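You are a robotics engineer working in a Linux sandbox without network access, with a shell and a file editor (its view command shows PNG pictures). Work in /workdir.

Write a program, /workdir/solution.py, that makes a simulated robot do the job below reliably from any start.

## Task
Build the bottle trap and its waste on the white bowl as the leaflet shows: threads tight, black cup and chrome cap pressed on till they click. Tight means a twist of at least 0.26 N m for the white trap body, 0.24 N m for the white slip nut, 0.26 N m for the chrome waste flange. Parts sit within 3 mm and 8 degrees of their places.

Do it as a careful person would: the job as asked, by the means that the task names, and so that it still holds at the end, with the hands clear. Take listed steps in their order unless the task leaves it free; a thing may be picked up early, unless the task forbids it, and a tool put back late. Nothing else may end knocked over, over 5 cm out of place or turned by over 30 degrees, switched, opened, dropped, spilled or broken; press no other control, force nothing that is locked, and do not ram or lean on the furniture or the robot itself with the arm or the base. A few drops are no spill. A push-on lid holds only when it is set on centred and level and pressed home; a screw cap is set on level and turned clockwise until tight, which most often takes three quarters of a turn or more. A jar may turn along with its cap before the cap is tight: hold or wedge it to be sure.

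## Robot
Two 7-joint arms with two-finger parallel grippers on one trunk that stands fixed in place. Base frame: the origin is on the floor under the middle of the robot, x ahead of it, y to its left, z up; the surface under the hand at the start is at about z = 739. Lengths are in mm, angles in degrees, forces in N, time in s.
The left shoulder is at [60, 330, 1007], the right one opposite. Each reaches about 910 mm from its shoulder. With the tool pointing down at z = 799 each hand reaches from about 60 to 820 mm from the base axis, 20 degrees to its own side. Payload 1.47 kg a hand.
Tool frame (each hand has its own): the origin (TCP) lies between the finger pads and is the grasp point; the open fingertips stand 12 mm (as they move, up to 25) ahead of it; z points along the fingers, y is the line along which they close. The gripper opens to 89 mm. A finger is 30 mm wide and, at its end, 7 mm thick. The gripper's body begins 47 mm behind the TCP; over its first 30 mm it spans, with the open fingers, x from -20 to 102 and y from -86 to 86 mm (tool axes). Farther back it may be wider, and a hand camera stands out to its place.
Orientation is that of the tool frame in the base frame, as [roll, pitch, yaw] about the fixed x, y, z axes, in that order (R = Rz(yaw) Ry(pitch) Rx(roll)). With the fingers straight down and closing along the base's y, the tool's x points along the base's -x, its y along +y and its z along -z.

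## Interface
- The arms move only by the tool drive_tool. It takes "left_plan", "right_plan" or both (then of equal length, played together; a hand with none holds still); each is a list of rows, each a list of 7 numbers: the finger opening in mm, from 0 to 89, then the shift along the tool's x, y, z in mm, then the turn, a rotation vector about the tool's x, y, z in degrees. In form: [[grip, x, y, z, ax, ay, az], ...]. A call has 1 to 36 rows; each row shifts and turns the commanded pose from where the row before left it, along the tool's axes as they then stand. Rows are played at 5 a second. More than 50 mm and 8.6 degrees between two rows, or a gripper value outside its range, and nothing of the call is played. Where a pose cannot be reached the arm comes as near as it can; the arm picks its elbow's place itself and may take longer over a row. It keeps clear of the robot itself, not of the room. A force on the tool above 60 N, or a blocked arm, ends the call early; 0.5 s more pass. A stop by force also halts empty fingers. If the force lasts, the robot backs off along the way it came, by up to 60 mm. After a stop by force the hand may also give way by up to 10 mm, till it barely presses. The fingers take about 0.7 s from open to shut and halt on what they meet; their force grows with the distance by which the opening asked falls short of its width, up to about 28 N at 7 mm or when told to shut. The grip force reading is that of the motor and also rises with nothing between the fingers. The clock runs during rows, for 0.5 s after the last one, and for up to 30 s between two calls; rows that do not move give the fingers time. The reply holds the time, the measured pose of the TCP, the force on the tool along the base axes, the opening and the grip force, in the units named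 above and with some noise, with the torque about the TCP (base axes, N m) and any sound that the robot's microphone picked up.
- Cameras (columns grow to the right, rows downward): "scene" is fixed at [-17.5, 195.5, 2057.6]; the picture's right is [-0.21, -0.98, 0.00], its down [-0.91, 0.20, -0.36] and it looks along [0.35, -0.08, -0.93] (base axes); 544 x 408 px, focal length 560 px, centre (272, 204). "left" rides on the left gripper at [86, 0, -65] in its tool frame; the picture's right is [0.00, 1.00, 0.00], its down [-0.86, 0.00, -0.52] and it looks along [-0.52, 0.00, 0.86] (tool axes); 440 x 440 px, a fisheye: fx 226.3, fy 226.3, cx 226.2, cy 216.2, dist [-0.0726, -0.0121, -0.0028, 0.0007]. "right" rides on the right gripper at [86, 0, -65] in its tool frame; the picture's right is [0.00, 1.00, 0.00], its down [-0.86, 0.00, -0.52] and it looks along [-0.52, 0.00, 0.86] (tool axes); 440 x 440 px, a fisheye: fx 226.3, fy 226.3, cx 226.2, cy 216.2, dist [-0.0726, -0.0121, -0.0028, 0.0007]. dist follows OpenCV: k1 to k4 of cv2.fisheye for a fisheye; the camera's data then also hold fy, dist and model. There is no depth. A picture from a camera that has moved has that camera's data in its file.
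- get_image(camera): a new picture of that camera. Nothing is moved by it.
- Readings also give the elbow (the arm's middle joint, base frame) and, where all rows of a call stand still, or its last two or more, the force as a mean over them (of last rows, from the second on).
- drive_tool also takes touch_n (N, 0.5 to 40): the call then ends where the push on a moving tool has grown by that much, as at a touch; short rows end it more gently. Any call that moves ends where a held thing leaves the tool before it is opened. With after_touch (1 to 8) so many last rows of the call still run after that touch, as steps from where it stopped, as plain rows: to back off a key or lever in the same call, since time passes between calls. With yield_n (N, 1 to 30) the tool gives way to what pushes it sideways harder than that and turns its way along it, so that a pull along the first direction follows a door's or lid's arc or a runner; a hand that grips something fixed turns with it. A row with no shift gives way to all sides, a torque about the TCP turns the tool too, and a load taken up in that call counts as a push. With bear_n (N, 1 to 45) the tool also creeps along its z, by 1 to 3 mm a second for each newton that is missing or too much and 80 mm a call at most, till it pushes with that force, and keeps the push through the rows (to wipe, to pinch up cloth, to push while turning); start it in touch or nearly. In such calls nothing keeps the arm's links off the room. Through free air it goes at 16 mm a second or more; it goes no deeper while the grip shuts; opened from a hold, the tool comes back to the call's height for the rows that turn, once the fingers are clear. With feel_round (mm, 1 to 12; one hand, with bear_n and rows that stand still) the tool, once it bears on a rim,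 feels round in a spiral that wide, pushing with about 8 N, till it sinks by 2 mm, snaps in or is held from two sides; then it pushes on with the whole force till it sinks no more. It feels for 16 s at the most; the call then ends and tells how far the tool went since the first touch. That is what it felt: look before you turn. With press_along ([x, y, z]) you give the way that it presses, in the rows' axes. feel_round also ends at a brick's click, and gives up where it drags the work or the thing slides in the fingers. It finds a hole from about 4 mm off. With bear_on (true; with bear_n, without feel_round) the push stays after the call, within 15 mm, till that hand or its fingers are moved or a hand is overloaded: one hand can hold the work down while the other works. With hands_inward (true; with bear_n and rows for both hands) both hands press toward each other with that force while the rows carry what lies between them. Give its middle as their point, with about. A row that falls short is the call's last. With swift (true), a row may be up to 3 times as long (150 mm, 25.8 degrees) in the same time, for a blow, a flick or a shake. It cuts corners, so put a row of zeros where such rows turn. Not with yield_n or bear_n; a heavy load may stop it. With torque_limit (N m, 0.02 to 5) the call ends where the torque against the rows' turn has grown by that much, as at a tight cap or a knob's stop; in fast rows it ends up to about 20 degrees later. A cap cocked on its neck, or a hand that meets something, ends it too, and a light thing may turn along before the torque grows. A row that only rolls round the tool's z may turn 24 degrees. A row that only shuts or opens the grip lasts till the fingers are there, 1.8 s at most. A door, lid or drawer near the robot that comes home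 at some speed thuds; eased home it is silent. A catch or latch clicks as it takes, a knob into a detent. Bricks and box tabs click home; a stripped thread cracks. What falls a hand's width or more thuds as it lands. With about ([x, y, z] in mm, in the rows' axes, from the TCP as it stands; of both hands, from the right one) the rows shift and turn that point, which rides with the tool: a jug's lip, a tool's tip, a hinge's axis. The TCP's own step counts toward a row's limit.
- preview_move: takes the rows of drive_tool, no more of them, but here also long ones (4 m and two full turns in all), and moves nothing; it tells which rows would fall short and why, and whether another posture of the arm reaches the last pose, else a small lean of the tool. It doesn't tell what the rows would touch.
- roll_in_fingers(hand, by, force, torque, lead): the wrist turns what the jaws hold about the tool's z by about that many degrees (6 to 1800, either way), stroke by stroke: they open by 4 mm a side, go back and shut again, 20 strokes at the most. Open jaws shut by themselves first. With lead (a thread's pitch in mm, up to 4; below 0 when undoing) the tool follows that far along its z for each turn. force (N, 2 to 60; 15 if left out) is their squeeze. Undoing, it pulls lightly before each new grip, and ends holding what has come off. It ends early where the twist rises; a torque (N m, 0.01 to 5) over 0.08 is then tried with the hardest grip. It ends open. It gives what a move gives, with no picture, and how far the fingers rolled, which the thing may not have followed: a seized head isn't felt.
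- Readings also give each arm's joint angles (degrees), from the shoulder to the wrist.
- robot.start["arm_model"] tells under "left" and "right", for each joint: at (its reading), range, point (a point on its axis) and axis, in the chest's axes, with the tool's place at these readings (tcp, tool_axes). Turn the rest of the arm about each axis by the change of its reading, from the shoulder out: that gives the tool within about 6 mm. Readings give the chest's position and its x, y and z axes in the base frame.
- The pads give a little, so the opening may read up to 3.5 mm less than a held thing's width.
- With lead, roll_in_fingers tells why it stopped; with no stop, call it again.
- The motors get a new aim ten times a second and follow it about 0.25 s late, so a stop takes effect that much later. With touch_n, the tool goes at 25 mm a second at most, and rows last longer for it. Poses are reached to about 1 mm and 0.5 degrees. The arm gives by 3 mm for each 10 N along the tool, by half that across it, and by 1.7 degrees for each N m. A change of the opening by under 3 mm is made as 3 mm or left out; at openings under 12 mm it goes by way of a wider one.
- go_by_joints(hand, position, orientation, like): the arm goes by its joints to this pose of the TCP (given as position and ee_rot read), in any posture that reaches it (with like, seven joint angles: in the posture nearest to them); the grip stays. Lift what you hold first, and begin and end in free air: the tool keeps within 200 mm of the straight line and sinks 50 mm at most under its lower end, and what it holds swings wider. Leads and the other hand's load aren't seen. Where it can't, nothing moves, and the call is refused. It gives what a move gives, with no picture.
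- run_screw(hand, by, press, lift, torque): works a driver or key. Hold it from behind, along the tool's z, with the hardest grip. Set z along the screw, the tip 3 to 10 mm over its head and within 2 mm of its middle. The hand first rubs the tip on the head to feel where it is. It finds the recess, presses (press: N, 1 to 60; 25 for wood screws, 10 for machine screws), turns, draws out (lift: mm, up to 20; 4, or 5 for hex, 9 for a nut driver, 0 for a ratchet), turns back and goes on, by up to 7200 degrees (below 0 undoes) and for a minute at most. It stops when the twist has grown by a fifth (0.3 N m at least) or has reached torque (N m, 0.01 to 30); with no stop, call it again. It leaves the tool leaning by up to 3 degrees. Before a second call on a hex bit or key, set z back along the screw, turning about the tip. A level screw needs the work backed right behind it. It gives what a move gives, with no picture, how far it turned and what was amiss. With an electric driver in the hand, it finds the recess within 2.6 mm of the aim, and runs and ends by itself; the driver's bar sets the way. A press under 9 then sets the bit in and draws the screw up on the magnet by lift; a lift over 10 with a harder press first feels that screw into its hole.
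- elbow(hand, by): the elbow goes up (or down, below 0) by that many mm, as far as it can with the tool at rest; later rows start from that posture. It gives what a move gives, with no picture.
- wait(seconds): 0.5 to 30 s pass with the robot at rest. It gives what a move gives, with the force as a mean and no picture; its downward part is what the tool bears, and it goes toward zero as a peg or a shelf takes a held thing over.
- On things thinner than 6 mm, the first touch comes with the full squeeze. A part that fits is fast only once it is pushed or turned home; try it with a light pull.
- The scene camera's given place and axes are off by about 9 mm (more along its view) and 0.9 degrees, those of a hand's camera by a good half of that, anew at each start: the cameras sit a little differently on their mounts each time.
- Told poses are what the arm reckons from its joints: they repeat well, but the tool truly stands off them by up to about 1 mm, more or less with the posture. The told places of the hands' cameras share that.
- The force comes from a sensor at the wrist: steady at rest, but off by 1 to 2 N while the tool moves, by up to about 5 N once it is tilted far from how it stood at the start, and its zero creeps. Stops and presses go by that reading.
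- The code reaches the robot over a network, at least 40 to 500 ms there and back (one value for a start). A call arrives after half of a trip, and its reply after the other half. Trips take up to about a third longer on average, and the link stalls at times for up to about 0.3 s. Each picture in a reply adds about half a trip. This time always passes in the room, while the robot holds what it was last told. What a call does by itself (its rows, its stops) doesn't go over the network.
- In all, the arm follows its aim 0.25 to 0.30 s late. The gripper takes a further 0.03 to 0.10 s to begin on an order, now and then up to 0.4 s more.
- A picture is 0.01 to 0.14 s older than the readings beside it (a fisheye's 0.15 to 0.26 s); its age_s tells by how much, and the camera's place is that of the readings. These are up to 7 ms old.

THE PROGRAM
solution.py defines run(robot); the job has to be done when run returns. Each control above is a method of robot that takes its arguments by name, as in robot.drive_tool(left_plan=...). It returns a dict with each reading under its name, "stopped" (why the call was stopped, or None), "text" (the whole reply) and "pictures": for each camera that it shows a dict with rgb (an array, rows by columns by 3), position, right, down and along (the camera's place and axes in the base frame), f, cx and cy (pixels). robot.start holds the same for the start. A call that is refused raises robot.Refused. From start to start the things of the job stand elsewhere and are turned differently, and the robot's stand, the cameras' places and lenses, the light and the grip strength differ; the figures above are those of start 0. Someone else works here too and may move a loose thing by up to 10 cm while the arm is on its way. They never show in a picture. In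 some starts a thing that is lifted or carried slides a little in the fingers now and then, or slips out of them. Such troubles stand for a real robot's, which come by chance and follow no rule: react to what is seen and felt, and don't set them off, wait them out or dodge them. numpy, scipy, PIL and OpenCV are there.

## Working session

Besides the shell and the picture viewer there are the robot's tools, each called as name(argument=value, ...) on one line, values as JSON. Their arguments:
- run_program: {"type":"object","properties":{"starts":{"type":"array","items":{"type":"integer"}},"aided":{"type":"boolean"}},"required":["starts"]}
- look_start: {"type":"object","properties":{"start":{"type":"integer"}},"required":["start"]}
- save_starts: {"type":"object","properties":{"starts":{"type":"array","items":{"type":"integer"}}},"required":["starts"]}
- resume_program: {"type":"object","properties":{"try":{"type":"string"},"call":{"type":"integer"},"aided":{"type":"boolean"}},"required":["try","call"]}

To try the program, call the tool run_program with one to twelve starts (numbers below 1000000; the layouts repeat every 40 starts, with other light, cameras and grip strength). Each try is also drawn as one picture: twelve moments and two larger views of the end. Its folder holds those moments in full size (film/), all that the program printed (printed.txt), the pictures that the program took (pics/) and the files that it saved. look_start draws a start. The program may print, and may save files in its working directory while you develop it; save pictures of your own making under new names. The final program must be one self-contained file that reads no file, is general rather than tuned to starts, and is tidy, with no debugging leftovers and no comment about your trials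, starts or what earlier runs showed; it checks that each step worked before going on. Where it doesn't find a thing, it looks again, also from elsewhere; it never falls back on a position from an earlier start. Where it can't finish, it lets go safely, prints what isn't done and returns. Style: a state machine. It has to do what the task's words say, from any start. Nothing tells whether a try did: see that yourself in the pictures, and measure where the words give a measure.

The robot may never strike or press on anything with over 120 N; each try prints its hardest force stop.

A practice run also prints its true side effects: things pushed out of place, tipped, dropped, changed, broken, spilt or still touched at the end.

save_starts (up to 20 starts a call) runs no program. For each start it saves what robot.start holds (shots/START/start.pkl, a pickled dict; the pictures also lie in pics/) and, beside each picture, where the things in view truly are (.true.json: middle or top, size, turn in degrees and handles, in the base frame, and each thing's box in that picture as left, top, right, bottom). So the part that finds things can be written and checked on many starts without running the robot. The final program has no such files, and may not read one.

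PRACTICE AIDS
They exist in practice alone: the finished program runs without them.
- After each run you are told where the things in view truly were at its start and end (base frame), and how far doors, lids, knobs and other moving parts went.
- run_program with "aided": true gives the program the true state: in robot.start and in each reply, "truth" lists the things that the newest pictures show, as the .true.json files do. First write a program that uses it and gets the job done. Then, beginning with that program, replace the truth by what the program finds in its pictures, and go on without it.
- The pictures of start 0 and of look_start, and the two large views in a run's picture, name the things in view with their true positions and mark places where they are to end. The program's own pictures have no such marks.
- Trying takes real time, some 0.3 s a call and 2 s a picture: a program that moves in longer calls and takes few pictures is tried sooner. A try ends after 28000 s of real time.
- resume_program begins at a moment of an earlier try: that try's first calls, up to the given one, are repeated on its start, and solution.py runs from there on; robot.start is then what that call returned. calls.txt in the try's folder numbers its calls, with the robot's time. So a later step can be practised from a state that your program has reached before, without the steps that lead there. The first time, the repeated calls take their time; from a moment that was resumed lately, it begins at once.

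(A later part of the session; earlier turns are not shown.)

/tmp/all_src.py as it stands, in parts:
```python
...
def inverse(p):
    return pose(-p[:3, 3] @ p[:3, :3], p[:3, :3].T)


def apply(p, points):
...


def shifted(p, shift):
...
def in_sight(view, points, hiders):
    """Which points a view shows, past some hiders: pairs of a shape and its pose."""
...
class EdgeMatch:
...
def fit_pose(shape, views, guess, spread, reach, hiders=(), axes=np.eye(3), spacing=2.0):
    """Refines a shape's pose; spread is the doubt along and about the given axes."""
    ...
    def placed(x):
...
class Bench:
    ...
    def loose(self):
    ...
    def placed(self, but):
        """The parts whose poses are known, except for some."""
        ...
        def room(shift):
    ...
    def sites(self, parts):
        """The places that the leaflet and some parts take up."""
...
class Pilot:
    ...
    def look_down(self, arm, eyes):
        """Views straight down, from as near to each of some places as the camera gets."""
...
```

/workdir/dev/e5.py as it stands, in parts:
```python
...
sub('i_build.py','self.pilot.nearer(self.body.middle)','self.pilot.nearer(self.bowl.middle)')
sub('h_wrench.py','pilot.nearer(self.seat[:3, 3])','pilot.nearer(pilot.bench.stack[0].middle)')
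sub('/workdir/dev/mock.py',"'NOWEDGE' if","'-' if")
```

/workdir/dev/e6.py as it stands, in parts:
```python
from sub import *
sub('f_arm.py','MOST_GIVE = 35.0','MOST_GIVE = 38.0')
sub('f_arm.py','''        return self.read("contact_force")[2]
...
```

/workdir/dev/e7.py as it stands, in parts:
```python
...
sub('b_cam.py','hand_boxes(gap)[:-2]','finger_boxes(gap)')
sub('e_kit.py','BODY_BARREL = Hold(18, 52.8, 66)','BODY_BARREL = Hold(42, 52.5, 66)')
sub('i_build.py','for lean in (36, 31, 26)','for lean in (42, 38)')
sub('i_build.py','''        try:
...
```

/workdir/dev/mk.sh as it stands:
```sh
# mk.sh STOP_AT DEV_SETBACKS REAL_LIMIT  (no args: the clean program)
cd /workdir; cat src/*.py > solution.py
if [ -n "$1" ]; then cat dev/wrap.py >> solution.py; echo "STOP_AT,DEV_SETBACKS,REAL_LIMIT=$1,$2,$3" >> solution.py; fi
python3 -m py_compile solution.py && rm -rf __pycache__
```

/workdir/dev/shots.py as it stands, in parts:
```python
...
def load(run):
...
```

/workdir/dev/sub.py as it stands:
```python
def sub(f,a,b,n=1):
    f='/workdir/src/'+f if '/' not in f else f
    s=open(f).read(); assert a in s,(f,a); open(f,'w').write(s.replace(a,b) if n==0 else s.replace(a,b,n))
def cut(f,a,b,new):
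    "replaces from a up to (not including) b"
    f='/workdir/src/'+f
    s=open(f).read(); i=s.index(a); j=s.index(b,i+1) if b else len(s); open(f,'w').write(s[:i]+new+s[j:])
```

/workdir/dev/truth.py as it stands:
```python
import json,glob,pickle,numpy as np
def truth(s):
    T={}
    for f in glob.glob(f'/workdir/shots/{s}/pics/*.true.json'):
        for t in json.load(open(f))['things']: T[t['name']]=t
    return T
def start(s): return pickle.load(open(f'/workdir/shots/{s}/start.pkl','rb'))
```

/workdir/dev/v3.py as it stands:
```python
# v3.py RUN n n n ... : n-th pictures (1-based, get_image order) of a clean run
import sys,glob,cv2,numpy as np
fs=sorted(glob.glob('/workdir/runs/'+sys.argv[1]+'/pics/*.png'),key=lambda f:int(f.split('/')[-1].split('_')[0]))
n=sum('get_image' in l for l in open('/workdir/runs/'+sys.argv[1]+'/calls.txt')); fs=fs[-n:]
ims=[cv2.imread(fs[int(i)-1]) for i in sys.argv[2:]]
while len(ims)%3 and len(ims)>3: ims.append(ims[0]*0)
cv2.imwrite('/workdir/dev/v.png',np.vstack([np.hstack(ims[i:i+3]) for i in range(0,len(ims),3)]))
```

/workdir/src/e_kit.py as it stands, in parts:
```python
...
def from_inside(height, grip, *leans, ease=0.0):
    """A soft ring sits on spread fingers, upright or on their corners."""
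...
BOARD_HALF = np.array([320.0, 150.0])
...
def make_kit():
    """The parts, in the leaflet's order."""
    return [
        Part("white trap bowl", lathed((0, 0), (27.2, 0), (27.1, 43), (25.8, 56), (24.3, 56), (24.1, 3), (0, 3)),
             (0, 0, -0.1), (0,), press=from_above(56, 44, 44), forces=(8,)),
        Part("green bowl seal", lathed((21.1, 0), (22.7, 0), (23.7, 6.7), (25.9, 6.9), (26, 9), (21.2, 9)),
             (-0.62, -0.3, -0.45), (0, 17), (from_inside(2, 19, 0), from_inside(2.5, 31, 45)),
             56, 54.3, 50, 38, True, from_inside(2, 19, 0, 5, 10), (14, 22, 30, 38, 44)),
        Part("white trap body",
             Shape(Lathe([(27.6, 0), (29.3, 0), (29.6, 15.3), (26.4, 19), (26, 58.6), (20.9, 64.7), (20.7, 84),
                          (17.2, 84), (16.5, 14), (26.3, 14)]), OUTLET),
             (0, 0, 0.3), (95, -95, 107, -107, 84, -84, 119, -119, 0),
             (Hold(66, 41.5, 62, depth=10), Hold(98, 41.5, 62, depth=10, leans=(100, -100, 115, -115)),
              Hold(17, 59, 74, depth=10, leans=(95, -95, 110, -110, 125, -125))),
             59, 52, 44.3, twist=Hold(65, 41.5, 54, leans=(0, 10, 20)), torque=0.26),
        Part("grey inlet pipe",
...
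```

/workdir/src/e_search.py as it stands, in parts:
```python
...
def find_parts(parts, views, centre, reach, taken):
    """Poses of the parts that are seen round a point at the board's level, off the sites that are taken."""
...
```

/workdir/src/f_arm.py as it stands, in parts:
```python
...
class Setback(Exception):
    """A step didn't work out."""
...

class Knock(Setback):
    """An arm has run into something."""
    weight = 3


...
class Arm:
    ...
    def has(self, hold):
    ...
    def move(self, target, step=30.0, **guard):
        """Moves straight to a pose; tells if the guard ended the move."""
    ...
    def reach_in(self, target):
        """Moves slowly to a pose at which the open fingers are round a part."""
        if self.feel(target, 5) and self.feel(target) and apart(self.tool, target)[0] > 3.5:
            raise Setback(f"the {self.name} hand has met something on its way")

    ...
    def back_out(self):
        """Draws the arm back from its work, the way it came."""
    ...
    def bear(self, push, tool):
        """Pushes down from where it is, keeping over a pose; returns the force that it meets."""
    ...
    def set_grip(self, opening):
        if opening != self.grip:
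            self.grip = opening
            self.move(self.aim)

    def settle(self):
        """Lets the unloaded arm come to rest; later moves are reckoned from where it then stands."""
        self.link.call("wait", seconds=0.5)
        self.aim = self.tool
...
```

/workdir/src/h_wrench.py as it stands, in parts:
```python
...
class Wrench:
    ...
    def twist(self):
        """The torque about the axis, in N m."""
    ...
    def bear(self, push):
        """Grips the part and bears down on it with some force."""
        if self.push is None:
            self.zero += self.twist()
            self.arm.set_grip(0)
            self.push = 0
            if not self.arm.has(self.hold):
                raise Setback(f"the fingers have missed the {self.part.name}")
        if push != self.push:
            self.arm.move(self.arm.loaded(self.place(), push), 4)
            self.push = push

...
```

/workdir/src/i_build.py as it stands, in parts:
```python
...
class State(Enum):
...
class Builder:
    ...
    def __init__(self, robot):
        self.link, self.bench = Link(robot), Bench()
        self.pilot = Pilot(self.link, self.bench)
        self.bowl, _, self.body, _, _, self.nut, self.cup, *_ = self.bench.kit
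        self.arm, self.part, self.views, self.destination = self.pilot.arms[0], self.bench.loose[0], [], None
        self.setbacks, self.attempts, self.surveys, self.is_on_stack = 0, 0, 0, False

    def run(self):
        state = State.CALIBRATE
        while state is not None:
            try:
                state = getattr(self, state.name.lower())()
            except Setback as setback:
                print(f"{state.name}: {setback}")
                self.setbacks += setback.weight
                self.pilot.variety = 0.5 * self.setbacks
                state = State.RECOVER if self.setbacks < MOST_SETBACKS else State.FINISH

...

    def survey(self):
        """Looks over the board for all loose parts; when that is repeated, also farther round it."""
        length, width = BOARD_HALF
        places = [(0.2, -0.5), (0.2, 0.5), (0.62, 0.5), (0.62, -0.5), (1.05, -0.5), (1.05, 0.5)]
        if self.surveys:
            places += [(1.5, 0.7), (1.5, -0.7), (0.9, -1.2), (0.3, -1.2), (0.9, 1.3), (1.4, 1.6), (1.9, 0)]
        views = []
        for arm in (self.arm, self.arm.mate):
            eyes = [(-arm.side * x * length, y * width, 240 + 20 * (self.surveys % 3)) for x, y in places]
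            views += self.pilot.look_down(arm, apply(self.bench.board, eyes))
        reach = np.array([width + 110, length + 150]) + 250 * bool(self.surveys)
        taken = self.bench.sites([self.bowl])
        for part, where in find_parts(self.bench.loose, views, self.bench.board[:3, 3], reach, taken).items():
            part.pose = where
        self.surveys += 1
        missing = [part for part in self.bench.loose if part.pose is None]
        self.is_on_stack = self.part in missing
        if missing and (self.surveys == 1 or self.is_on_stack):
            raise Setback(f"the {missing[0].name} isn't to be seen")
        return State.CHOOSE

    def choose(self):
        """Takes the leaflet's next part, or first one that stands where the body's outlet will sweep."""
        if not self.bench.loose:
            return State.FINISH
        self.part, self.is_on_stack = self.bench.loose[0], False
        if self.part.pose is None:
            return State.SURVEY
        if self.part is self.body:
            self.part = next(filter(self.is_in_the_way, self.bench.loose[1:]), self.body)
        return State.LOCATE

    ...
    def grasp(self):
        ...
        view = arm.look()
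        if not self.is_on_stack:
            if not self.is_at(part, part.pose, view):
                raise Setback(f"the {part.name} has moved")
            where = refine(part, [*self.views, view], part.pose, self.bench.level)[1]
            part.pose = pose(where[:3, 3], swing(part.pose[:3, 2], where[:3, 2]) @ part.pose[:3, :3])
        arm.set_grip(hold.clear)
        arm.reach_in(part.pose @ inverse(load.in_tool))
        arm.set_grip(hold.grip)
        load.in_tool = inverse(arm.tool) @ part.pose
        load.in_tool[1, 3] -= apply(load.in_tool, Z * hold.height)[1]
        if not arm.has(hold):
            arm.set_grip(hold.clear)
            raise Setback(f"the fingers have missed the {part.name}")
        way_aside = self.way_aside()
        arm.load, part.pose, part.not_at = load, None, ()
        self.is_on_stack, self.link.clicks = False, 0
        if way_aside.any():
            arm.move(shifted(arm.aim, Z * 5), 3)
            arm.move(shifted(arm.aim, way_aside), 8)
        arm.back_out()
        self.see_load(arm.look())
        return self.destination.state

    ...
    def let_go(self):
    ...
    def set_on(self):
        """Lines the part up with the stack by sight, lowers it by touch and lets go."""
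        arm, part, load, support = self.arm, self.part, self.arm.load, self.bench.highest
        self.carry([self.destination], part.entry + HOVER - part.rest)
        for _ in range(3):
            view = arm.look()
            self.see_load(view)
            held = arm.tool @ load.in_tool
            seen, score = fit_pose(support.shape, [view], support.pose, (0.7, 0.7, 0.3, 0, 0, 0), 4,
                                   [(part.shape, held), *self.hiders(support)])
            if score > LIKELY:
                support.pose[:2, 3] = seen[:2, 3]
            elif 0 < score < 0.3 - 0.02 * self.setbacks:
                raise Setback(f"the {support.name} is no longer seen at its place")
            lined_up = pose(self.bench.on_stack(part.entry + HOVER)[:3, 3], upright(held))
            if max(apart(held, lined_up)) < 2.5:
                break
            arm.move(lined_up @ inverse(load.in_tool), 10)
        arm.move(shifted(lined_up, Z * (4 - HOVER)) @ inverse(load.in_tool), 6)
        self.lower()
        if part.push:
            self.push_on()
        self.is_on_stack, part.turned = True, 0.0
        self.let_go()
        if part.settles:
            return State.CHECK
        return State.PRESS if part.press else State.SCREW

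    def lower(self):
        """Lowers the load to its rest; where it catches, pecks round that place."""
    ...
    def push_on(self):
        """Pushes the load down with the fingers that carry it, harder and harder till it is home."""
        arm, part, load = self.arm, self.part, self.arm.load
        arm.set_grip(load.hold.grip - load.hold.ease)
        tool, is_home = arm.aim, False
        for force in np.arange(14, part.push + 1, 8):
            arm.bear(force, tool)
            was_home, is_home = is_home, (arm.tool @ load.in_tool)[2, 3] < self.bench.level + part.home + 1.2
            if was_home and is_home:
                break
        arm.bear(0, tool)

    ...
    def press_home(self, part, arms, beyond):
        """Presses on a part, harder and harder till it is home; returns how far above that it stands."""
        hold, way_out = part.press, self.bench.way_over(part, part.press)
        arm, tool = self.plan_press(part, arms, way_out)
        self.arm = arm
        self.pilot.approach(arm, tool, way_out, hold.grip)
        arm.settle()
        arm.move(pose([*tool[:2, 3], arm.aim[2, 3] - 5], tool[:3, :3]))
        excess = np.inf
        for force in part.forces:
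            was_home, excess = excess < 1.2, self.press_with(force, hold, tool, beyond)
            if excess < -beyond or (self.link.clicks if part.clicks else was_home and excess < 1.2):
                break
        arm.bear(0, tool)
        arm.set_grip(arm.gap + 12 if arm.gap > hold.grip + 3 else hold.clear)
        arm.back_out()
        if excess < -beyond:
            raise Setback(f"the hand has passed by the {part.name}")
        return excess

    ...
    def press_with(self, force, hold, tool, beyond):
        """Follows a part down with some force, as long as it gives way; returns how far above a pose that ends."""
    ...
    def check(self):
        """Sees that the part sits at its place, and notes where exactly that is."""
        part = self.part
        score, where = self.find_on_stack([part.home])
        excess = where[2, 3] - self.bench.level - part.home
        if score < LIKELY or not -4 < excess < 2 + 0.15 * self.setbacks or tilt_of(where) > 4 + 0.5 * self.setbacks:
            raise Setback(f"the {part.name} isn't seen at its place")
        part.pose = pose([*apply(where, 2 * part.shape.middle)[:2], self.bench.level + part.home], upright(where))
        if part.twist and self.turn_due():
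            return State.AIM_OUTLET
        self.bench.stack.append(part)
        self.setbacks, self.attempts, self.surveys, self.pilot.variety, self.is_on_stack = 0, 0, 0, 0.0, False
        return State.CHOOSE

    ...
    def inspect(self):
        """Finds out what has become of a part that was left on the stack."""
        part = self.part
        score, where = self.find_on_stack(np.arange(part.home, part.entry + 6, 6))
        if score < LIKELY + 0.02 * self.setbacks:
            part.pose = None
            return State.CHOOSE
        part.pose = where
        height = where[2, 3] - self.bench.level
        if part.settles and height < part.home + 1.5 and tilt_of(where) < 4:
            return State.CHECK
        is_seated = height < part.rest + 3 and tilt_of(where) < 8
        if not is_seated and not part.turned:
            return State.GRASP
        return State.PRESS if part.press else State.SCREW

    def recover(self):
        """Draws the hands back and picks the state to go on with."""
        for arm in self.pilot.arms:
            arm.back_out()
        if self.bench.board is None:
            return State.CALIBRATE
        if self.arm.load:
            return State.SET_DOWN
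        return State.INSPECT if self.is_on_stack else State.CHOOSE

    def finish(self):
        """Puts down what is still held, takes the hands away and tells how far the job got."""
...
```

```bash
cd /workdir/runs; r=052_start3014; awk '$1>=205 && $1<=312' $r/calls.txt | awk '{printf "%s:%d:%s ",$1,$2,substr($4,1,2)}'; python3 ../dev/v3.py $r 42 43 44 45 46 47; cd ../dev; STOP=3 python3 mock.py 14; cat shots.py | head -30
```

```text
205:343:dr 206:347:dr 207:348:dr 208:350:dr 209:358:dr 210:360:dr 211:361:dr 212:364:dr 213:365:dr 214:367:dr 215:375:dr 216:376:dr 217:377:dr 218:380:dr 219:382:dr 220:384:dr 221:388:dr 222:394:dr 223:396:dr 224:397:dr 225:398:dr 226:398:dr 227:399:dr 228:401:dr 229:403:dr 230:405:dr 231:407:go 232:410:dr 233:412:dr 234:414:dr 235:415:dr 236:416:dr 237:417:dr 238:420:dr 239:422:dr 240:424:go 241:426:go 242:427:wa 243:427:ge 244:430:go 245:431:wa 246:431:ge 247:434:dr 248:437:go 249:440:dr 250:442:dr 251:443:dr 252:444:dr 253:445:dr 254:446:dr 255:449:dr 256:450:dr 257:452:dr 258:453:dr 259:456:go 260:458:dr 261:461:dr 262:462:dr 263:463:dr 264:464:dr 265:465:dr 266:467:dr 267:469:dr 268:472:go 269:473:go 270:475:wa 271:475:ge 272:478:go 273:479:wa 274:479:ge 275:482:dr 276:484:go 277:487:dr 278:489:dr 279:490:dr 280:491:dr 281:492:dr 282:493:dr 283:496:dr 284:497:dr 285:500:dr 286:502:dr 287:504:dr 288:505:dr 289:506:dr 290:508:dr 291:510:dr 292:512:dr 293:514:go 294:515:wa 295:515:ge 296:518:go 297:519:wa 298:519:ge 299:521:dr 300:524:go 301:527:dr 302:529:dr 303:535:dr 304:536:dr 305:537:dr 306:538:dr 307:541:go 308:542:wa 309:542:ge 310:545:go 311:546:wa 312:546:ge 14 OK cpu 16 t 384 calls 259 pics 44 seal:r0 body:r-74 W38/5.3/d50
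from lib import *
def load(run):
    S=pickle.load(open(f'/workdir/runs/{run}/shots.pkl','rb'))
    for s in S:
        v=View.__new__(View); vars(v).update(s['view']); v.rgb=s['rgb'].astype(np.float32); v.calibration=Calibration(); vars(v.calibration).update(s['cal']); s['v']=v
    return S
KIT={p.name.split()[-1]:p for p in make_kit()}
if __name__=='__main__':
    S=load(sys.argv[1])
    if len(sys.argv)==2:
        for i,s in enumerate(S): print(i,s['n'],s['state'],s['part'] and s['part'].split()[-1],s['arm'][0],end='; ')
    else:
        ims=[S[int(i)]['rgb'] for i in sys.argv[2:]]; save(ims,min(3,len(ims)))
```

View /workdir/dev/v.png

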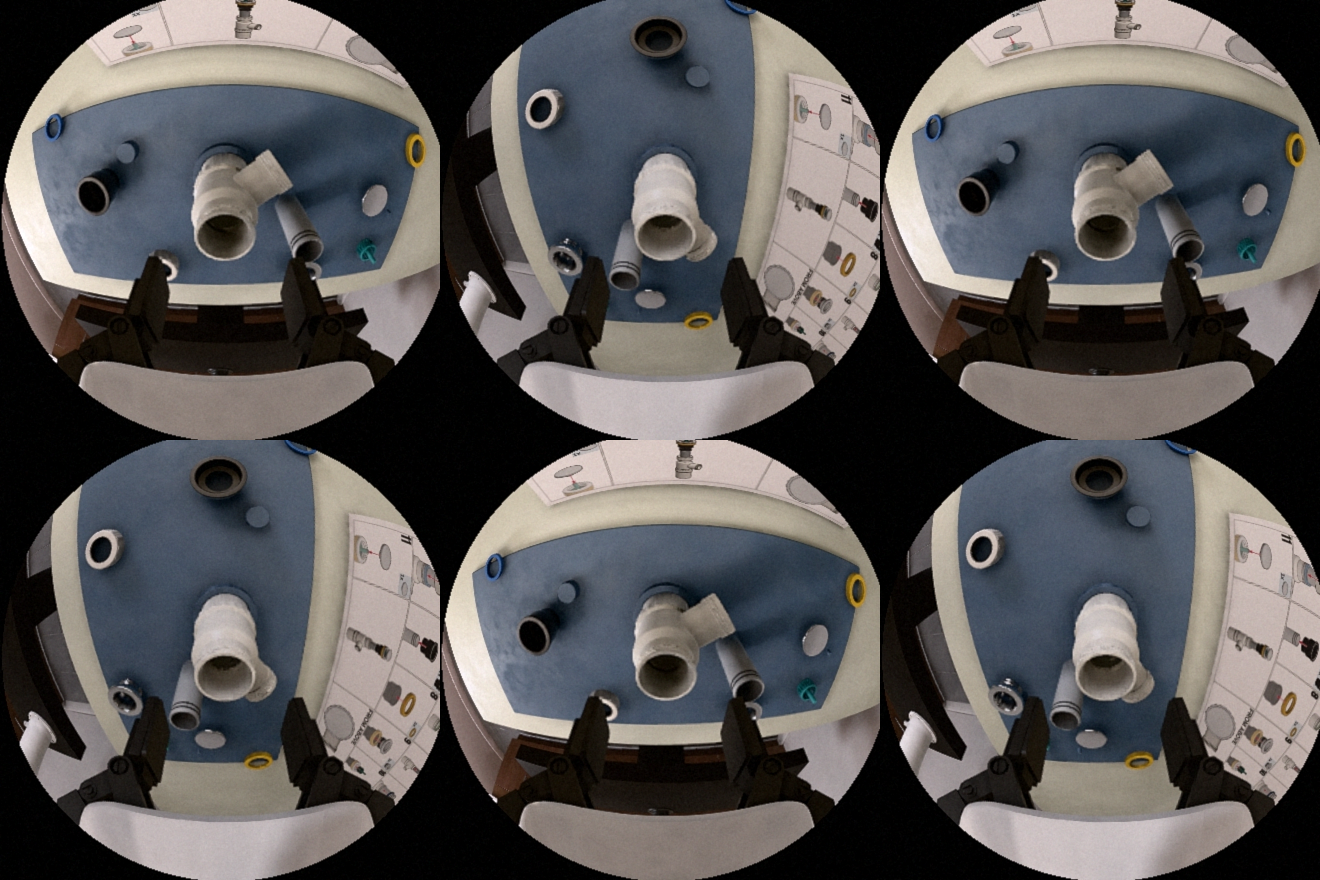

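```bash
cd /workdir/dev; cat > t56.py <<'E'
from shots import *
import collections
kit=make_kit(); d=collections.defaultdict(list)
for run in sorted(sum((glob.glob('/workdir/runs/'+g) for g in sys.argv[1:]),[])):
    run=run.split('/')[-1]
    try: S=load(run)
    except Exception: continue
    for s in S:
        if s['state']!='set_on' or s['load'] is None: continue
        k=[p.name for p in kit].index(s['part']); part=kit[k]; sup=max(kit[:k],key=lambda p:p.home+p.shape.height); v=s['v']
        held=shifted(v.told_tool,v.calibration.offset)@s['load']; W=s['poses'][sup.name]
        H=[(part.shape,held)]+[(p.shape,s['poses'][p.name]) for p in kit[:k] if p is not sup]
        seen,score=fit_pose(sup.shape,[v],W,(.7,.7,.3,0,0,0),4,H)
        share=in_sight(v,apply(W,sup.shape.skin),H).mean()
        d[part.name.split()[-1]].append((round(score,2),round(share,2),run[:3]+'.'+run[9:]))
for p,v in d.items():
    v.sort(); print(p,np.percentile([x[1] for x in v],[0,10,50,90]),[x for x in v if 0<x[0]<.6][:7])
E
python3 t56.py '039*' '044*' '048*' '051_start2024' '040_start1019' | sed 's/np.float64//g' | cut -c1-330
```

```text
seal [0.44 0.8  0.82 0.84] []
body [0.   0.   0.17 0.82] [(0.26, (0.84), '051.2024'), (0.26, (0.84), '051.2024'), (0.43, (0.11), '039.1031'), (0.51, (0.37), '051.2024'), (0.55, (0.11), '048.2001'), (0.59, (0.23), '048.2006')]
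pipe [0.6  0.71 0.78 0.79] []
washer [0.03 0.59 0.66 0.7 ] []
nut [0.   0.34 0.56 0.67] [(0.22, (0.59), '040.1019'), (0.37, (0.34), '039.1024')]
cup [0.42 0.47 0.6  0.71] [(0.09, (0.65), '039.1017'), (0.28, (0.7), '039.1017')]
gasket [0.54 0.56 0.58 0.59] [(0.34, (0.6), '048.2003'), (0.37, (0.62), '044.1049'), (0.38, (0.58), '048.2003'), (0.39, (0.56), '039.1028'), (0.51, (0.58), '048.2006'), (0.54, (0.54), '044.1049')]
flange [0.33 0.38 0.62 0.65] []
catcher [0.31 0.42 0.46 0.49] []
cap [0.05 0.09 0.58 0.63] [(0.43, (0.08), '039.1028'), (0.44, (0.63), '044.1038'), (0.52, (0.63), '044.1038'), (0.53, (0.15), '039.1024'), (0.53, (0.62), '039.1022'), (0.58, (0.08), '039.1043'), (0.58, (0.58), '048.2004')]
```

```bash
cd /workdir/dev; cat > ed.py <<'E'
from sub import *
sub('f_arm.py','''            self.grip = opening
            self.move(self.aim)
''','''            self.grip = opening
            try:
                self.move(self.aim)
            except Knock:  # a jolt as the fingers meet a part halts them
                self.move(self.aim)
''')
sub('f_arm.py','''class Knock(Setback):
    """An arm has run into something."""
''','''class Obstacle(Setback):
    """A hand has touched something where there should be room."""


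class Knock(Obstacle):
    """An arm has run into something."""
''')
sub('f_arm.py','''raise Setback(f"the {self.name} hand has met something''','''raise Obstacle(f"the {self.name} hand has met something''')
sub('h_wrench.py','''            self.zero += self.twist()
            self.arm.set_grip(0)
            self.push = 0
''','''            self.zero += self.twist()
            self.push = 0
            self.arm.set_grip(0)
''')
sub('e_kit.py','''56, 54.3, 50, 38, True, from_inside(2, 19, 0, 5, 10), (14, 22, 30, 38, 44))''','''56, 54.3, 50, 54, True, from_inside(2, 19, 0, 5, 10), (22, 42, 54))''')
f='i_build.py'
sub(f,'''        arm.set_grip(hold.grip)
        load.in_tool = inverse(arm.tool) @ part.pose
        load.in_tool[1, 3] -= apply(load.in_tool, Z * hold.height)[1]
        if not arm.has(hold):
            arm.set_grip(hold.clear)
            raise Setback(f"the fingers have missed the {part.name}")
''','''        try:
            arm.set_grip(hold.grip)
            if not arm.has(hold):
                raise Setback(f"the fingers have missed the {part.name}")
        except Setback:
            arm.set_grip(hold.clear)
            raise
        load.in_tool = inverse(arm.tool) @ part.pose
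        load.in_tool[1, 3] -= apply(load.in_tool, Z * hold.height)[1]
''')
sub(f,'''        if part.push:
            self.push_on()
        self.is_on_stack, part.turned = True, 0.0
        self.let_go()
''','''        self.is_on_stack, part.turned = True, 0.0
        try:
            if part.push:
                self.push_on()
        finally:
            self.let_go()
''')
cut(f,'''        """Pushes the load down with''','''        arm.bear(0, tool)''','''        """Pushes the load down with the fingers that carry it, harder and harder till it is home and gives no more."""
        arm, part, load = self.arm, self.part, self.arm.load
        arm.set_grip(load.hold.grip - load.hold.ease)
        tool, height = arm.aim, np.inf
        for force in np.arange(14, part.push + 1, 8):
            arm.bear(force, tool)
            before, height = height, (arm.tool @ load.in_tool)[2, 3] - self.bench.level
            if force > 0.6 * part.push and before - 0.5 < height < part.home + 1.2:
                break
''')
cut(f,'''        excess = np.inf
        for force in part.forces:''','''        if excess < -beyond:
            raise Setback(f"the hand has passed''','''        excess = np.inf
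        try:
            for force in part.forces:
                was_home, excess = excess < 1.2, self.press_with(force, hold, tool, beyond)
                if excess < -beyond or (self.link.clicks if part.clicks else was_home and excess < 1.2):
                    break
        finally:
            arm.bear(0, tool)
            arm.set_grip(arm.gap + 12 if arm.gap > hold.grip + 3 else hold.clear)
        arm.back_out()
''')
sub(f,'''not -4 < excess < 2 + 0.15 * self.setbacks or''','''not -4 < excess < 1.2 + 0.25 * self.setbacks or''')
sub(f,'''height < part.home + 1.5 and''','''height < part.home + 1 and''')
cut(f,'''    def survey(self):''','''    def choose(self):''','''    def survey(self):
        """Finds all loose parts."""
        self.look_for(self.bench.loose, is_wide=self.surveys > 0)
        self.surveys += 1
        missing = [part for part in self.bench.loose if part.pose is None]
        self.is_on_stack = self.part in missing
        if missing and (self.surveys == 1 or self.is_on_stack):
            raise Setback(f"the {missing[0].name} isn't to be seen")
        return State.CHOOSE

    def look_for(self, parts, is_wide=False):
        """Looks over the board, or also widely round it, and notes where some parts are seen."""
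        length, width = BOARD_HALF
        places = [(0.2, -0.5), (0.2, 0.5), (0.62, 0.5), (0.62, -0.5), (1.05, -0.5), (1.05, 0.5)]
        if is_wide:
            places += [(1.5, 0.7), (1.5, -0.7), (0.9, -1.2), (0.3, -1.2), (0.9, 1.3), (1.4, 1.6), (1.9, 0)]
        views = []
        for arm in (self.arm, self.arm.mate):
            eyes = [(-arm.side * x * length, y * width, 240 + 20 * (self.surveys % 3)) for x, y in places]
            views += self.pilot.look_down(arm, apply(self.bench.board, eyes))
        reach = np.array([width + 110, length + 150]) + 250 * is_wide
        taken = self.bench.sites([self.bowl])
        for part, where in find_parts(parts, views, self.bench.board[:3, 3], reach, taken).items():
            part.pose = where

''')
sub(f,'''            return State.SET_DOWN
        return State.INSPECT if''','''            return State.SET_DOWN
        if isinstance(self.last_setback, Obstacle):
            self.look_for(self.bench.placed(but=[*self.bench.stack, self.part]))
        return State.INSPECT if''')
sub(f,'''                self.setbacks += setback.weight
''','''                self.last_setback = setback
                self.setbacks += setback.weight
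''')
sub(f,'''        self.setbacks, self.attempts, self.surveys, self.is_on_stack = 0, 0, 0, False
''','''        self.setbacks, self.attempts, self.surveys, self.is_on_stack, self.last_setback = 0, 0, 0, False, None
''')
sub(f,'''            elif 0 < score < 0.3 - 0.02 * self.setbacks:
''','''            elif 0 < score < 0.3 - 0.02 * self.setbacks and support is not self.cup:  # whose inside shows no edges
''')
E
python3 ed.py; sh mk.sh 3 6 5000; awk 'length>120' ../src/*.py; STOP=4 python3 mock.py 14; sed -n '/def _swing/,/def bear/p' ../src/f_arm.py
```

```text
14 OK cpu 19 t 447 calls 304 pics 51 seal:r0 body:r-74 W38/5.3/d50 pipe:r10
    def _swing(self, target, joints):
        angles = Rotation.from_matrix(target[:3, :3]).as_euler("xyz", degrees=True)
        for _ in range(3):
            reply = self.link.call("go_by_joints", hand=self.name, orientation=angles.tolist(), like=joints.tolist(),
                                   position=(target[:3, 3] - self.calibration.offset).tolist())
            self.aim = target
            if self._ending(reply) != "lost" and np.abs(joints - self.joints).max() < 30:
                return
        raise Setback(f"the {self.name} arm doesn't take the posture that it is told")

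    def loaded(self, target, push, against=Z):
        """The aim that keeps the tool at a pose while it pushes against some direction."""
        shift, bend = self.kinematics.give(self.joints, against)
        push = min(push, MOST_GIVE / norm(shift))
        return pose(target[:3, 3] - push * shift, turn(-push * bend) @ target[:3, :3])

    def bear(self, push, tool):
```

```bash
cd /workdir/dev; cat > ed.py <<'E'
from sub import *
sub('i_build.py','''self.look_for(self.bench.placed(but=[*self.bench.stack, self.part]))''','''self.look_for(self.bench.loose[1:] if self.is_on_stack else self.bench.loose)''')
E
python3 ed.py; sh mk.sh 3 6 5000; python3 - <<'E'
from shots import *
S=load('048_start2000'); V=[s['v'] for s in S if s['state']=='survey']
print(find_parts([],V,np.array([500,0,S[-1]['level']]),np.array([260,470]),[np.zeros(3)]))
E
grep -n "last_setback\|Obstacle" ../src/*.py
```

```text
{}
../src/f_arm.py:11:class Obstacle(Setback):
../src/f_arm.py:15:class Knock(Obstacle):
../src/f_arm.py:214:            raise Obstacle(f"the {self.name} hand has met something on its way")
../src/i_build.py:41:        self.setbacks, self.attempts, self.surveys, self.is_on_stack, self.last_setback = 0, 0, 0, False, None
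../src/i_build.py:50:                self.last_setback = setback
../src/i_build.py:654:        if isinstance(self.last_setback, Obstacle):
```

run_program(starts=[3022,3014,2022,1014,1075,3019,2000,1020], aided=true)

```text
start 3022: the program ran to its end; ended at 529 s after 283 calls; force stops 0; side effects: none; picture: runs/054_start3022/film.png
truly, at the start (base frame, mm): green bowl seal middle [310.0, -40.0, 762.0], turned 36.0 degrees; grey inlet pipe middle [574.0, -27.0, 805.0], turned -163.0 degrees; blue cone washer middle [407.0, 235.0, 762.0], turned -15.0 degrees; yellow basin gasket middle [512.0, -402.0, 762.0], turned -178.0 degrees; teal hair catcher middle [448.0, -198.0, 780.0], turned -137.0 degrees; white trap body middle [523.0, 215.0, 782.0], turned -178.0 degrees; white slip nut middle [423.0, -105.0, 768.0], turned -156.0 degrees; black waste cup middle [538.0, -156.0, 781.0], turned -124.0 degrees; chrome waste flange middle [375.0, -199.0, 774.0], turned -85.0 degrees; chrome waste cap middle [441.0, -269.0, 767.0], turned -71.0 degrees; white trap bowl middle [494.0, -77.0, 786.0], turned -85.0 degrees; trap parts board middle [449.0, -82.0, 761.0], turned -85.0 degrees
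truly, at the end (base frame, mm): green bowl seal middle [494.0, -78.0, 812.0], turned 103.0 degrees; grey inlet pipe middle [574.0, -27.0, 805.0], turned -163.0 degrees; blue cone washer middle [407.0, 235.0, 762.0], turned -15.0 degrees; yellow basin gasket middle [512.0, -403.0, 762.0], turned -178.0 degrees; teal hair catcher middle [448.0, -198.0, 780.0], turned -137.0 degrees; white trap body middle [501.0, -66.0, 844.0], turned 60.0 degrees; white slip nut middle [423.0, -105.0, 768.0], turned -156.0 degrees; black waste cup middle [538.0, -156.0, 781.0], turned -124.0 degrees; chrome waste flange middle [375.0, -199.0, 774.0], turned -85.0 degrees; chrome waste cap middle [441.0, -269.0, 767.0], turned -71.0 degrees; white trap bowl middle [494.0, -78.0, 786.0], turned -19.0 degrees; trap parts board middle [449.0, -82.0, 761.0], turned -85.0 degrees; trap leaflet middle [764.0, -93.0, 882.0], turned -83.0 degrees
stop at built 2 t=528 real=940

start 3014: the program ran to its end; ended at 469 s after 272 calls; force stops 0; side effects: none; picture: runs/054_start3014/film.png
truly, at the start (base frame, mm): green bowl seal middle [684.0, 0.0, 758.0], turned 23.0 degrees; grey inlet pipe middle [569.0, -91.0, 801.0], turned -27.0 degrees; blue cone washer middle [700.0, 236.0, 758.0], turned 31.0 degrees; yellow basin gasket middle [681.0, -316.0, 759.0], turned 38.0 degrees; teal hair catcher middle [493.0, -251.0, 776.0], turned -177.0 degrees; white trap body middle [578.0, 214.0, 778.0], turned 104.0 degrees; white slip nut middle [468.0, 83.0, 764.0], turned 143.0 degrees; black waste cup middle [592.0, 84.0, 777.0], turned -155.0 degrees; chrome waste flange middle [465.0, -129.0, 770.0], turned -148.0 degrees; chrome waste cap middle [587.0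, -226.0, 763.0], turned 94.0 degrees; trap parts board middle [566.0, -12.0, 757.0], turned -89.0 degrees; white trap bowl middle [611.0, -11.0, 782.0], turned -89.0 degrees
truly, at the end (base frame, mm): green bowl seal middle [611.0, -12.0, 808.0], turned 78.0 degrees; grey inlet pipe middle [569.0, -93.0, 801.0], turned -27.0 degrees; blue cone washer middle [700.0, 234.0, 758.0], turned 31.0 degrees; yellow basin gasket middle [681.0, -318.0, 759.0], turned 38.0 degrees; teal hair catcher middle [493.0, -252.0, 776.0], turned -177.0 degrees; white trap body middle [614.0, 1.0, 840.0], turned 75.0 degrees; white slip nut middle [468.0, 81.0, 764.0], turned 143.0 degrees; black waste cup middle [591.0, 83.0, 777.0], turned -158.0 degrees; chrome waste flange middle [465.0, -131.0, 770.0], turned -148.0 degrees; chrome waste cap middle [587.0, -228.0, 763.0], turned 94.0 degrees; white trap bowl middle [611.0, -12.0, 782.0], turned -37.0 degrees; trap parts board middle [566.0, -14.0, 757.0], turned -89.0 degrees; trap leaflet middle [868.0, -68.0, 877.0], turned -88.0 degrees
stop at built 2 t=469 real=882

start 2022: the program ran to its end; ended at 585 s after 281 calls; force stops 0; side effects: none; picture: runs/054_start2022/film.png
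truly, at the start (base frame, mm): green bowl seal middle [310.0, -40.0, 762.0], turned 36.0 degrees; grey inlet pipe middle [574.0, -27.0, 805.0], turned -163.0 degrees; blue cone washer middle [407.0, 235.0, 762.0], turned -15.0 degrees; yellow basin gasket middle [512.0, -402.0, 762.0], turned -178.0 degrees; teal hair catcher middle [448.0, -198.0, 780.0], turned -137.0 degrees; white trap body middle [523.0, 214.0, 782.0], turned -180.0 degrees; white slip nut middle [423.0, -105.0, 768.0], turned -156.0 degrees; black waste cup middle [538.0, -156.0, 781.0], turned -124.0 degrees; chrome waste flange middle [375.0, -199.0, 774.0], turned -85.0 degrees; chrome waste cap middle [441.0, -269.0, 767.0], turned -71.0 degrees; white trap bowl middle [494.0, -77.0, 786.0], turned -85.0 degrees; trap parts board middle [449.0, -82.0, 761.0], turned -85.0 degrees; trap leaflet middle [764.0, -93.0, 882.0], turned -83.0 degrees
truly, at the end (base frame, mm): green bowl seal middle [494.0, -78.0, 812.0], turned 122.0 degrees; grey inlet pipe middle [573.0, -27.0, 805.0], turned -163.0 degrees; blue cone washer middle [407.0, 234.0, 762.0], turned -15.0 degrees; yellow basin gasket middle [512.0, -403.0, 762.0], turned -177.0 degrees; teal hair catcher middle [448.0, -199.0, 780.0], turned -137.0 degrees; white trap body middle [500.0, -66.0, 844.0], turned 60.0 degrees; white slip nut middle [366.0, -96.0, 768.0], turned -157.0 degrees; black waste cup middle [538.0, -156.0, 781.0], turned -124.0 degrees; chrome waste flange middle [375.0, -199.0, 774.0], turned -85.0 degrees; chrome waste cap middle [440.0, -270.0, 767.0], turned -71.0 degrees; white trap bowl middle [494.0, -78.0, 786.0], turned -3.0 degrees; trap parts board middle [449.0, -82.0, 761.0], turned -85.0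 degrees; trap leaflet middle [764.0, -93.0, 882.0], turned -83.0 degrees
stop at built 2 t=585 real=1032

start 1014: the program ran to its end; ended at 566 s after 329 calls; force stops 0; side effects: none; picture: runs/054_start1014/film.png
truly, at the start (base frame, mm): green bowl seal middle [684.0, 0.0, 758.0], turned 23.0 degrees; grey inlet pipe middle [569.0, -91.0, 801.0], turned -27.0 degrees; blue cone washer middle [700.0, 236.0, 758.0], turned 31.0 degrees; yellow basin gasket middle [681.0, -316.0, 759.0], turned 38.0 degrees; teal hair catcher middle [493.0, -251.0, 776.0], turned -177.0 degrees; white trap body middle [578.0, 214.0, 778.0], turned 104.0 degrees; white slip nut middle [468.0, 83.0, 764.0], turned 143.0 degrees; black waste cup middle [592.0, 84.0, 777.0], turned -155.0 degrees; chrome waste flange middle [465.0, -129.0, 770.0], turned -148.0 degrees; chrome waste cap middle [587.0, -226.0, 763.0], turned 94.0 degrees; trap parts board middle [566.0, -12.0, 757.0], turned -89.0 degrees; white trap bowl middle [611.0, -11.0, 782.0], turned -89.0 degrees
truly, at the end (base frame, mm): green bowl seal middle [612.0, -11.0, 808.0], turned 74.0 degrees; grey inlet pipe middle [569.0, -91.0, 801.0], turned -27.0 degrees; blue cone washer middle [700.0, 235.0, 758.0], turned 31.0 degrees; yellow basin gasket middle [681.0, -316.0, 759.0], turned 38.0 degrees; teal hair catcher middle [493.0, -251.0, 776.0], turned -177.0 degrees; white trap body middle [615.0, 2.0, 840.0], turned 75.0 degrees; white slip nut middle [468.0, 83.0, 764.0], turned 143.0 degrees; black waste cup middle [592.0, 84.0, 777.0], turned -155.0 degrees; chrome waste flange middle [465.0, -130.0, 770.0], turned -148.0 degrees; chrome waste cap middle [587.0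, -227.0, 763.0], turned 94.0 degrees; white trap bowl middle [612.0, -11.0, 782.0], turned -40.0 degrees; trap parts board middle [566.0, -12.0, 757.0], turned -89.0 degrees; trap leaflet middle [868.0, -68.0, 877.0], turned -88.0 degrees
stop at built 2 t=565 real=1013 grasp(body)@173: the white trap body has slipped out

start 1075: the program ran to its end; ended at 551 s after 294 calls; force stops 0; side effects: none; picture: runs/054_start1075/film.png
truly, at the start (base frame, mm): green bowl seal middle [559.0, 120.0, 750.0], turned -68.0 degrees; grey inlet pipe middle [454.0, 135.0, 784.0], turned -86.0 degrees; blue cone washer middle [482.0, 222.0, 750.0], turned -118.0 degrees; yellow basin gasket middle [558.0, -8.0, 751.0], turned 17.0 degrees; teal hair catcher middle [583.0, -226.0, 767.0], turned -137.0 degrees; white trap body middle [729.0, 267.0, 769.0], turned -86.0 degrees; white slip nut middle [679.0, 128.0, 755.0], turned -64.0 degrees; black waste cup middle [714.0, -48.0, 768.0], turned 21.0 degrees; chrome waste flange middle [628.0, -91.0, 761.0], turned -152.0 degrees; chrome waste cap middle [650.0, -239.0, 754.0], turned -86.0 degrees; trap parts board middle [640.0, 26.0, 749.0], turned -86.0 degrees; white trap bowl middle [685.0, 30.0, 773.0], turned -86.0 degrees
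truly, at the end (base frame, mm): grey inlet pipe middle [454.0, 135.0, 784.0], turned -86.0 degrees; blue cone washer middle [483.0, 222.0, 750.0], turned -118.0 degrees; yellow basin gasket middle [559.0, -8.0, 751.0], turned 17.0 degrees; teal hair catcher middle [583.0, -225.0, 767.0], turned -137.0 degrees; white trap body middle [686.0, 15.0, 831.0], turned -90.0 degrees; white slip nut middle [680.0, 128.0, 755.0], turned -64.0 degrees; black waste cup middle [715.0, -48.0, 768.0], turned 21.0 degrees; chrome waste flange middle [629.0, -91.0, 761.0], turned -152.0 degrees; chrome waste cap middle [651.0, -239.0, 754.0], turned -86.0 degrees; white trap bowl middle [686.0, 29.0, 773.0], turned 115.0 degrees; trap parts board middle [641.0, 26.0, 749.0], turned -86.0 degrees; trap leaflet middle [967.0, 42.0, 869.0], turned -79.0 degrees
stop at built 2 t=551 real=1003

start 3019: the program ran to its end; ended at 702 s after 346 calls; force stops 0; side effects: none; picture: runs/054_start3019/film.png
truly, at the start (base frame, mm): green bowl seal middle [340.0, -92.0, 756.0], turned 86.0 degrees; grey inlet pipe middle [595.0, 39.0, 802.0], turned 172.0 degrees; blue cone washer middle [397.0, 272.0, 759.0], turned -171.0 degrees; yellow basin gasket middle [407.0, 81.0, 760.0], turned 166.0 degrees; teal hair catcher middle [461.0, -254.0, 776.0], turned 144.0 degrees; white trap body middle [558.0, 223.0, 779.0], turned -106.0 degrees; white slip nut middle [612.0, 135.0, 764.0], turned 102.0 degrees; black waste cup middle [521.0, -77.0, 777.0], turned 40.0 degrees; chrome waste flange middle [414.0, -89.0, 770.0], turned -85.0 degrees; chrome waste cap middle [486.0, -174.0, 764.0], turned -56.0 degrees; white trap bowl middle [535.0, 31.0,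 782.0], turned -85.0 degrees; trap parts board middle [490.0, 28.0, 758.0], turned -85.0 degrees; trap leaflet middle [806.0, 5.0, 878.0], turned -94.0 degrees
truly, at the end (base frame, mm): grey inlet pipe middle [387.0, 189.0, 802.0], turned 142.0 degrees; blue cone washer middle [401.0, 282.0, 759.0], turned -171.0 degrees; yellow basin gasket middle [412.0, 91.0, 760.0], turned 166.0 degrees; teal hair catcher middle [466.0, -245.0, 776.0], turned 144.0 degrees; white trap body middle [546.0, 30.0, 840.0], turned -60.0 degrees; white slip nut middle [616.0, 145.0, 764.0], turned 103.0 degrees; black waste cup middle [523.0, -73.0, 777.0], turned 41.0 degrees; chrome waste flange middle [419.0, -79.0, 770.0], turned -85.0 degrees; chrome waste cap middle [491.0, -165.0, 764.0], turned -55.0 degrees; white trap bowl middle [540.0, 42.0, 782.0], turned 128.0 degrees; trap parts board middle [494.0, 38.0, 758.0], turned -85.0 degrees; trap leaflet middle [806.0, 5.0, 878.0], turned -94.0 degrees
stop at built 2 t=701 real=1413 screw(body)@270: the white trap body doesn't get tight

start 2000: the program ran to its end; ended at 489 s after 274 calls; force stops 0; side effects: none; picture: runs/054_start2000/film.png
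truly, at the start (base frame, mm): green bowl seal middle [332.0, 131.0, 749.0], turned 86.0 degrees; grey inlet pipe middle [509.0, 232.0, 795.0], turned 62.0 degrees; blue cone washer middle [361.0, 342.0, 752.0], turned 65.0 degrees; yellow basin gasket middle [536.0, -248.0, 744.0], turned -176.0 degrees; teal hair catcher middle [516.0, -26.0, 770.0], turned 24.0 degrees; white trap body middle [444.0, 361.0, 772.0], turned 176.0 degrees; white slip nut middle [581.0, -93.0, 758.0], turned 29.0 degrees; black waste cup middle [457.0, 126.0, 771.0], turned -26.0 degrees; chrome waste flange middle [413.0, -41.0, 764.0], turned 24.0 degrees; chrome waste cap middle [416.0, -202.0, 757.0], turned 111.0 degrees; white trap bowl middle [539.0, 106.0, 776.0], turned -86.0 degrees; trap parts board middle [494.0, 103.0, 751.0], turned -86.0 degrees; trap leaflet middle [788.0, 65.0, 871.0], turned -81.0 degrees
truly, at the end (base frame, mm): green bowl seal middle [539.0, 109.0, 802.0], turned 16.0 degrees; grey inlet pipe middle [508.0, 236.0, 795.0], turned 62.0 degrees; blue cone washer middle [360.0, 346.0, 752.0], turned 65.0 degrees; yellow basin gasket middle [536.0, -248.0, 744.0], turned -176.0 degrees; teal hair catcher middle [515.0, -22.0, 770.0], turned 24.0 degrees; white trap body middle [542.0, 96.0, 834.0], turned -75.0 degrees; white slip nut middle [580.0, -90.0, 758.0], turned 29.0 degrees; black waste cup middle [456.0, 130.0, 771.0], turned -26.0 degrees; chrome waste flange middle [412.0, -38.0, 764.0], turned 24.0 degrees; chrome waste cap middle [415.0, -199.0, 757.0], turned 111.0 degrees; white trap bowl middle [539.0, 110.0, 776.0], turned -156.0 degrees; trap parts board middle [493.0, 107.0, 751.0], turned -86.0 degrees; trap leaflet middle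 [788.0, 65.0, 871.0], turned -81.0 degrees
stop at built 2 t=488 real=923

start 1020: the program ran to its end; ended at 494 s after 295 calls; force stops 0; side effects: none; picture: runs/054_start1020/film.png
truly, at the start (base frame, mm): green bowl seal middle [382.0, 3.0, 763.0], turned -48.0 degrees; grey inlet pipe middle [497.0, 84.0, 806.0], turned -99.0 degrees; blue cone washer middle [399.0, 312.0, 763.0], turned -5.0 degrees; yellow basin gasket middle [557.0, -210.0, 764.0], turned 107.0 degrees; teal hair catcher middle [454.0, -231.0, 780.0], turned -159.0 degrees; white trap body middle [510.0, 292.0, 783.0], turned 0.0 degrees; white slip nut middle [468.0, 0.0, 768.0], turned -120.0 degrees; black waste cup middle [560.0, -30.0, 781.0], turned -152.0 degrees; chrome waste flange middle [492.0, -115.0, 774.0], turned -118.0 degrees; chrome waste cap middle [377.0, -190.0, 767.0], turned -114.0 degrees; white trap bowl middle [555.0, 53.0, 786.0], turned -95.0 degrees; trap parts board middle [510.0, 57.0, 762.0], turned -95.0 degrees
truly, at the end (base frame, mm): green bowl seal middle [555.0, 53.0, 813.0], turned -148.0 degrees; grey inlet pipe middle [402.0, -72.0, 806.0], turned -54.0 degrees; blue cone washer middle [400.0, 312.0, 763.0], turned -5.0 degrees; yellow basin gasket middle [557.0, -210.0, 764.0], turned 107.0 degrees; teal hair catcher middle [455.0, -231.0, 780.0], turned -159.0 degrees; white trap body middle [559.0, 40.0, 844.0], turned -75.0 degrees; white slip nut middle [469.0, 0.0, 768.0], turned -120.0 degrees; black waste cup middle [561.0, -30.0, 781.0], turned -152.0 degrees; chrome waste flange middle [493.0, -115.0, 774.0], turned -118.0 degrees; chrome waste cap middle [378.0, -190.0, 767.0], turned -114.0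 degrees; white trap bowl middle [555.0, 53.0, 786.0], turned 177.0 degrees; trap parts board middle [511.0, 57.0, 762.0], turned -95.0 degrees; trap leaflet middle [821.0, -26.0, 882.0], turned -101.0 degrees
stop at built 2 t=493 real=892
```

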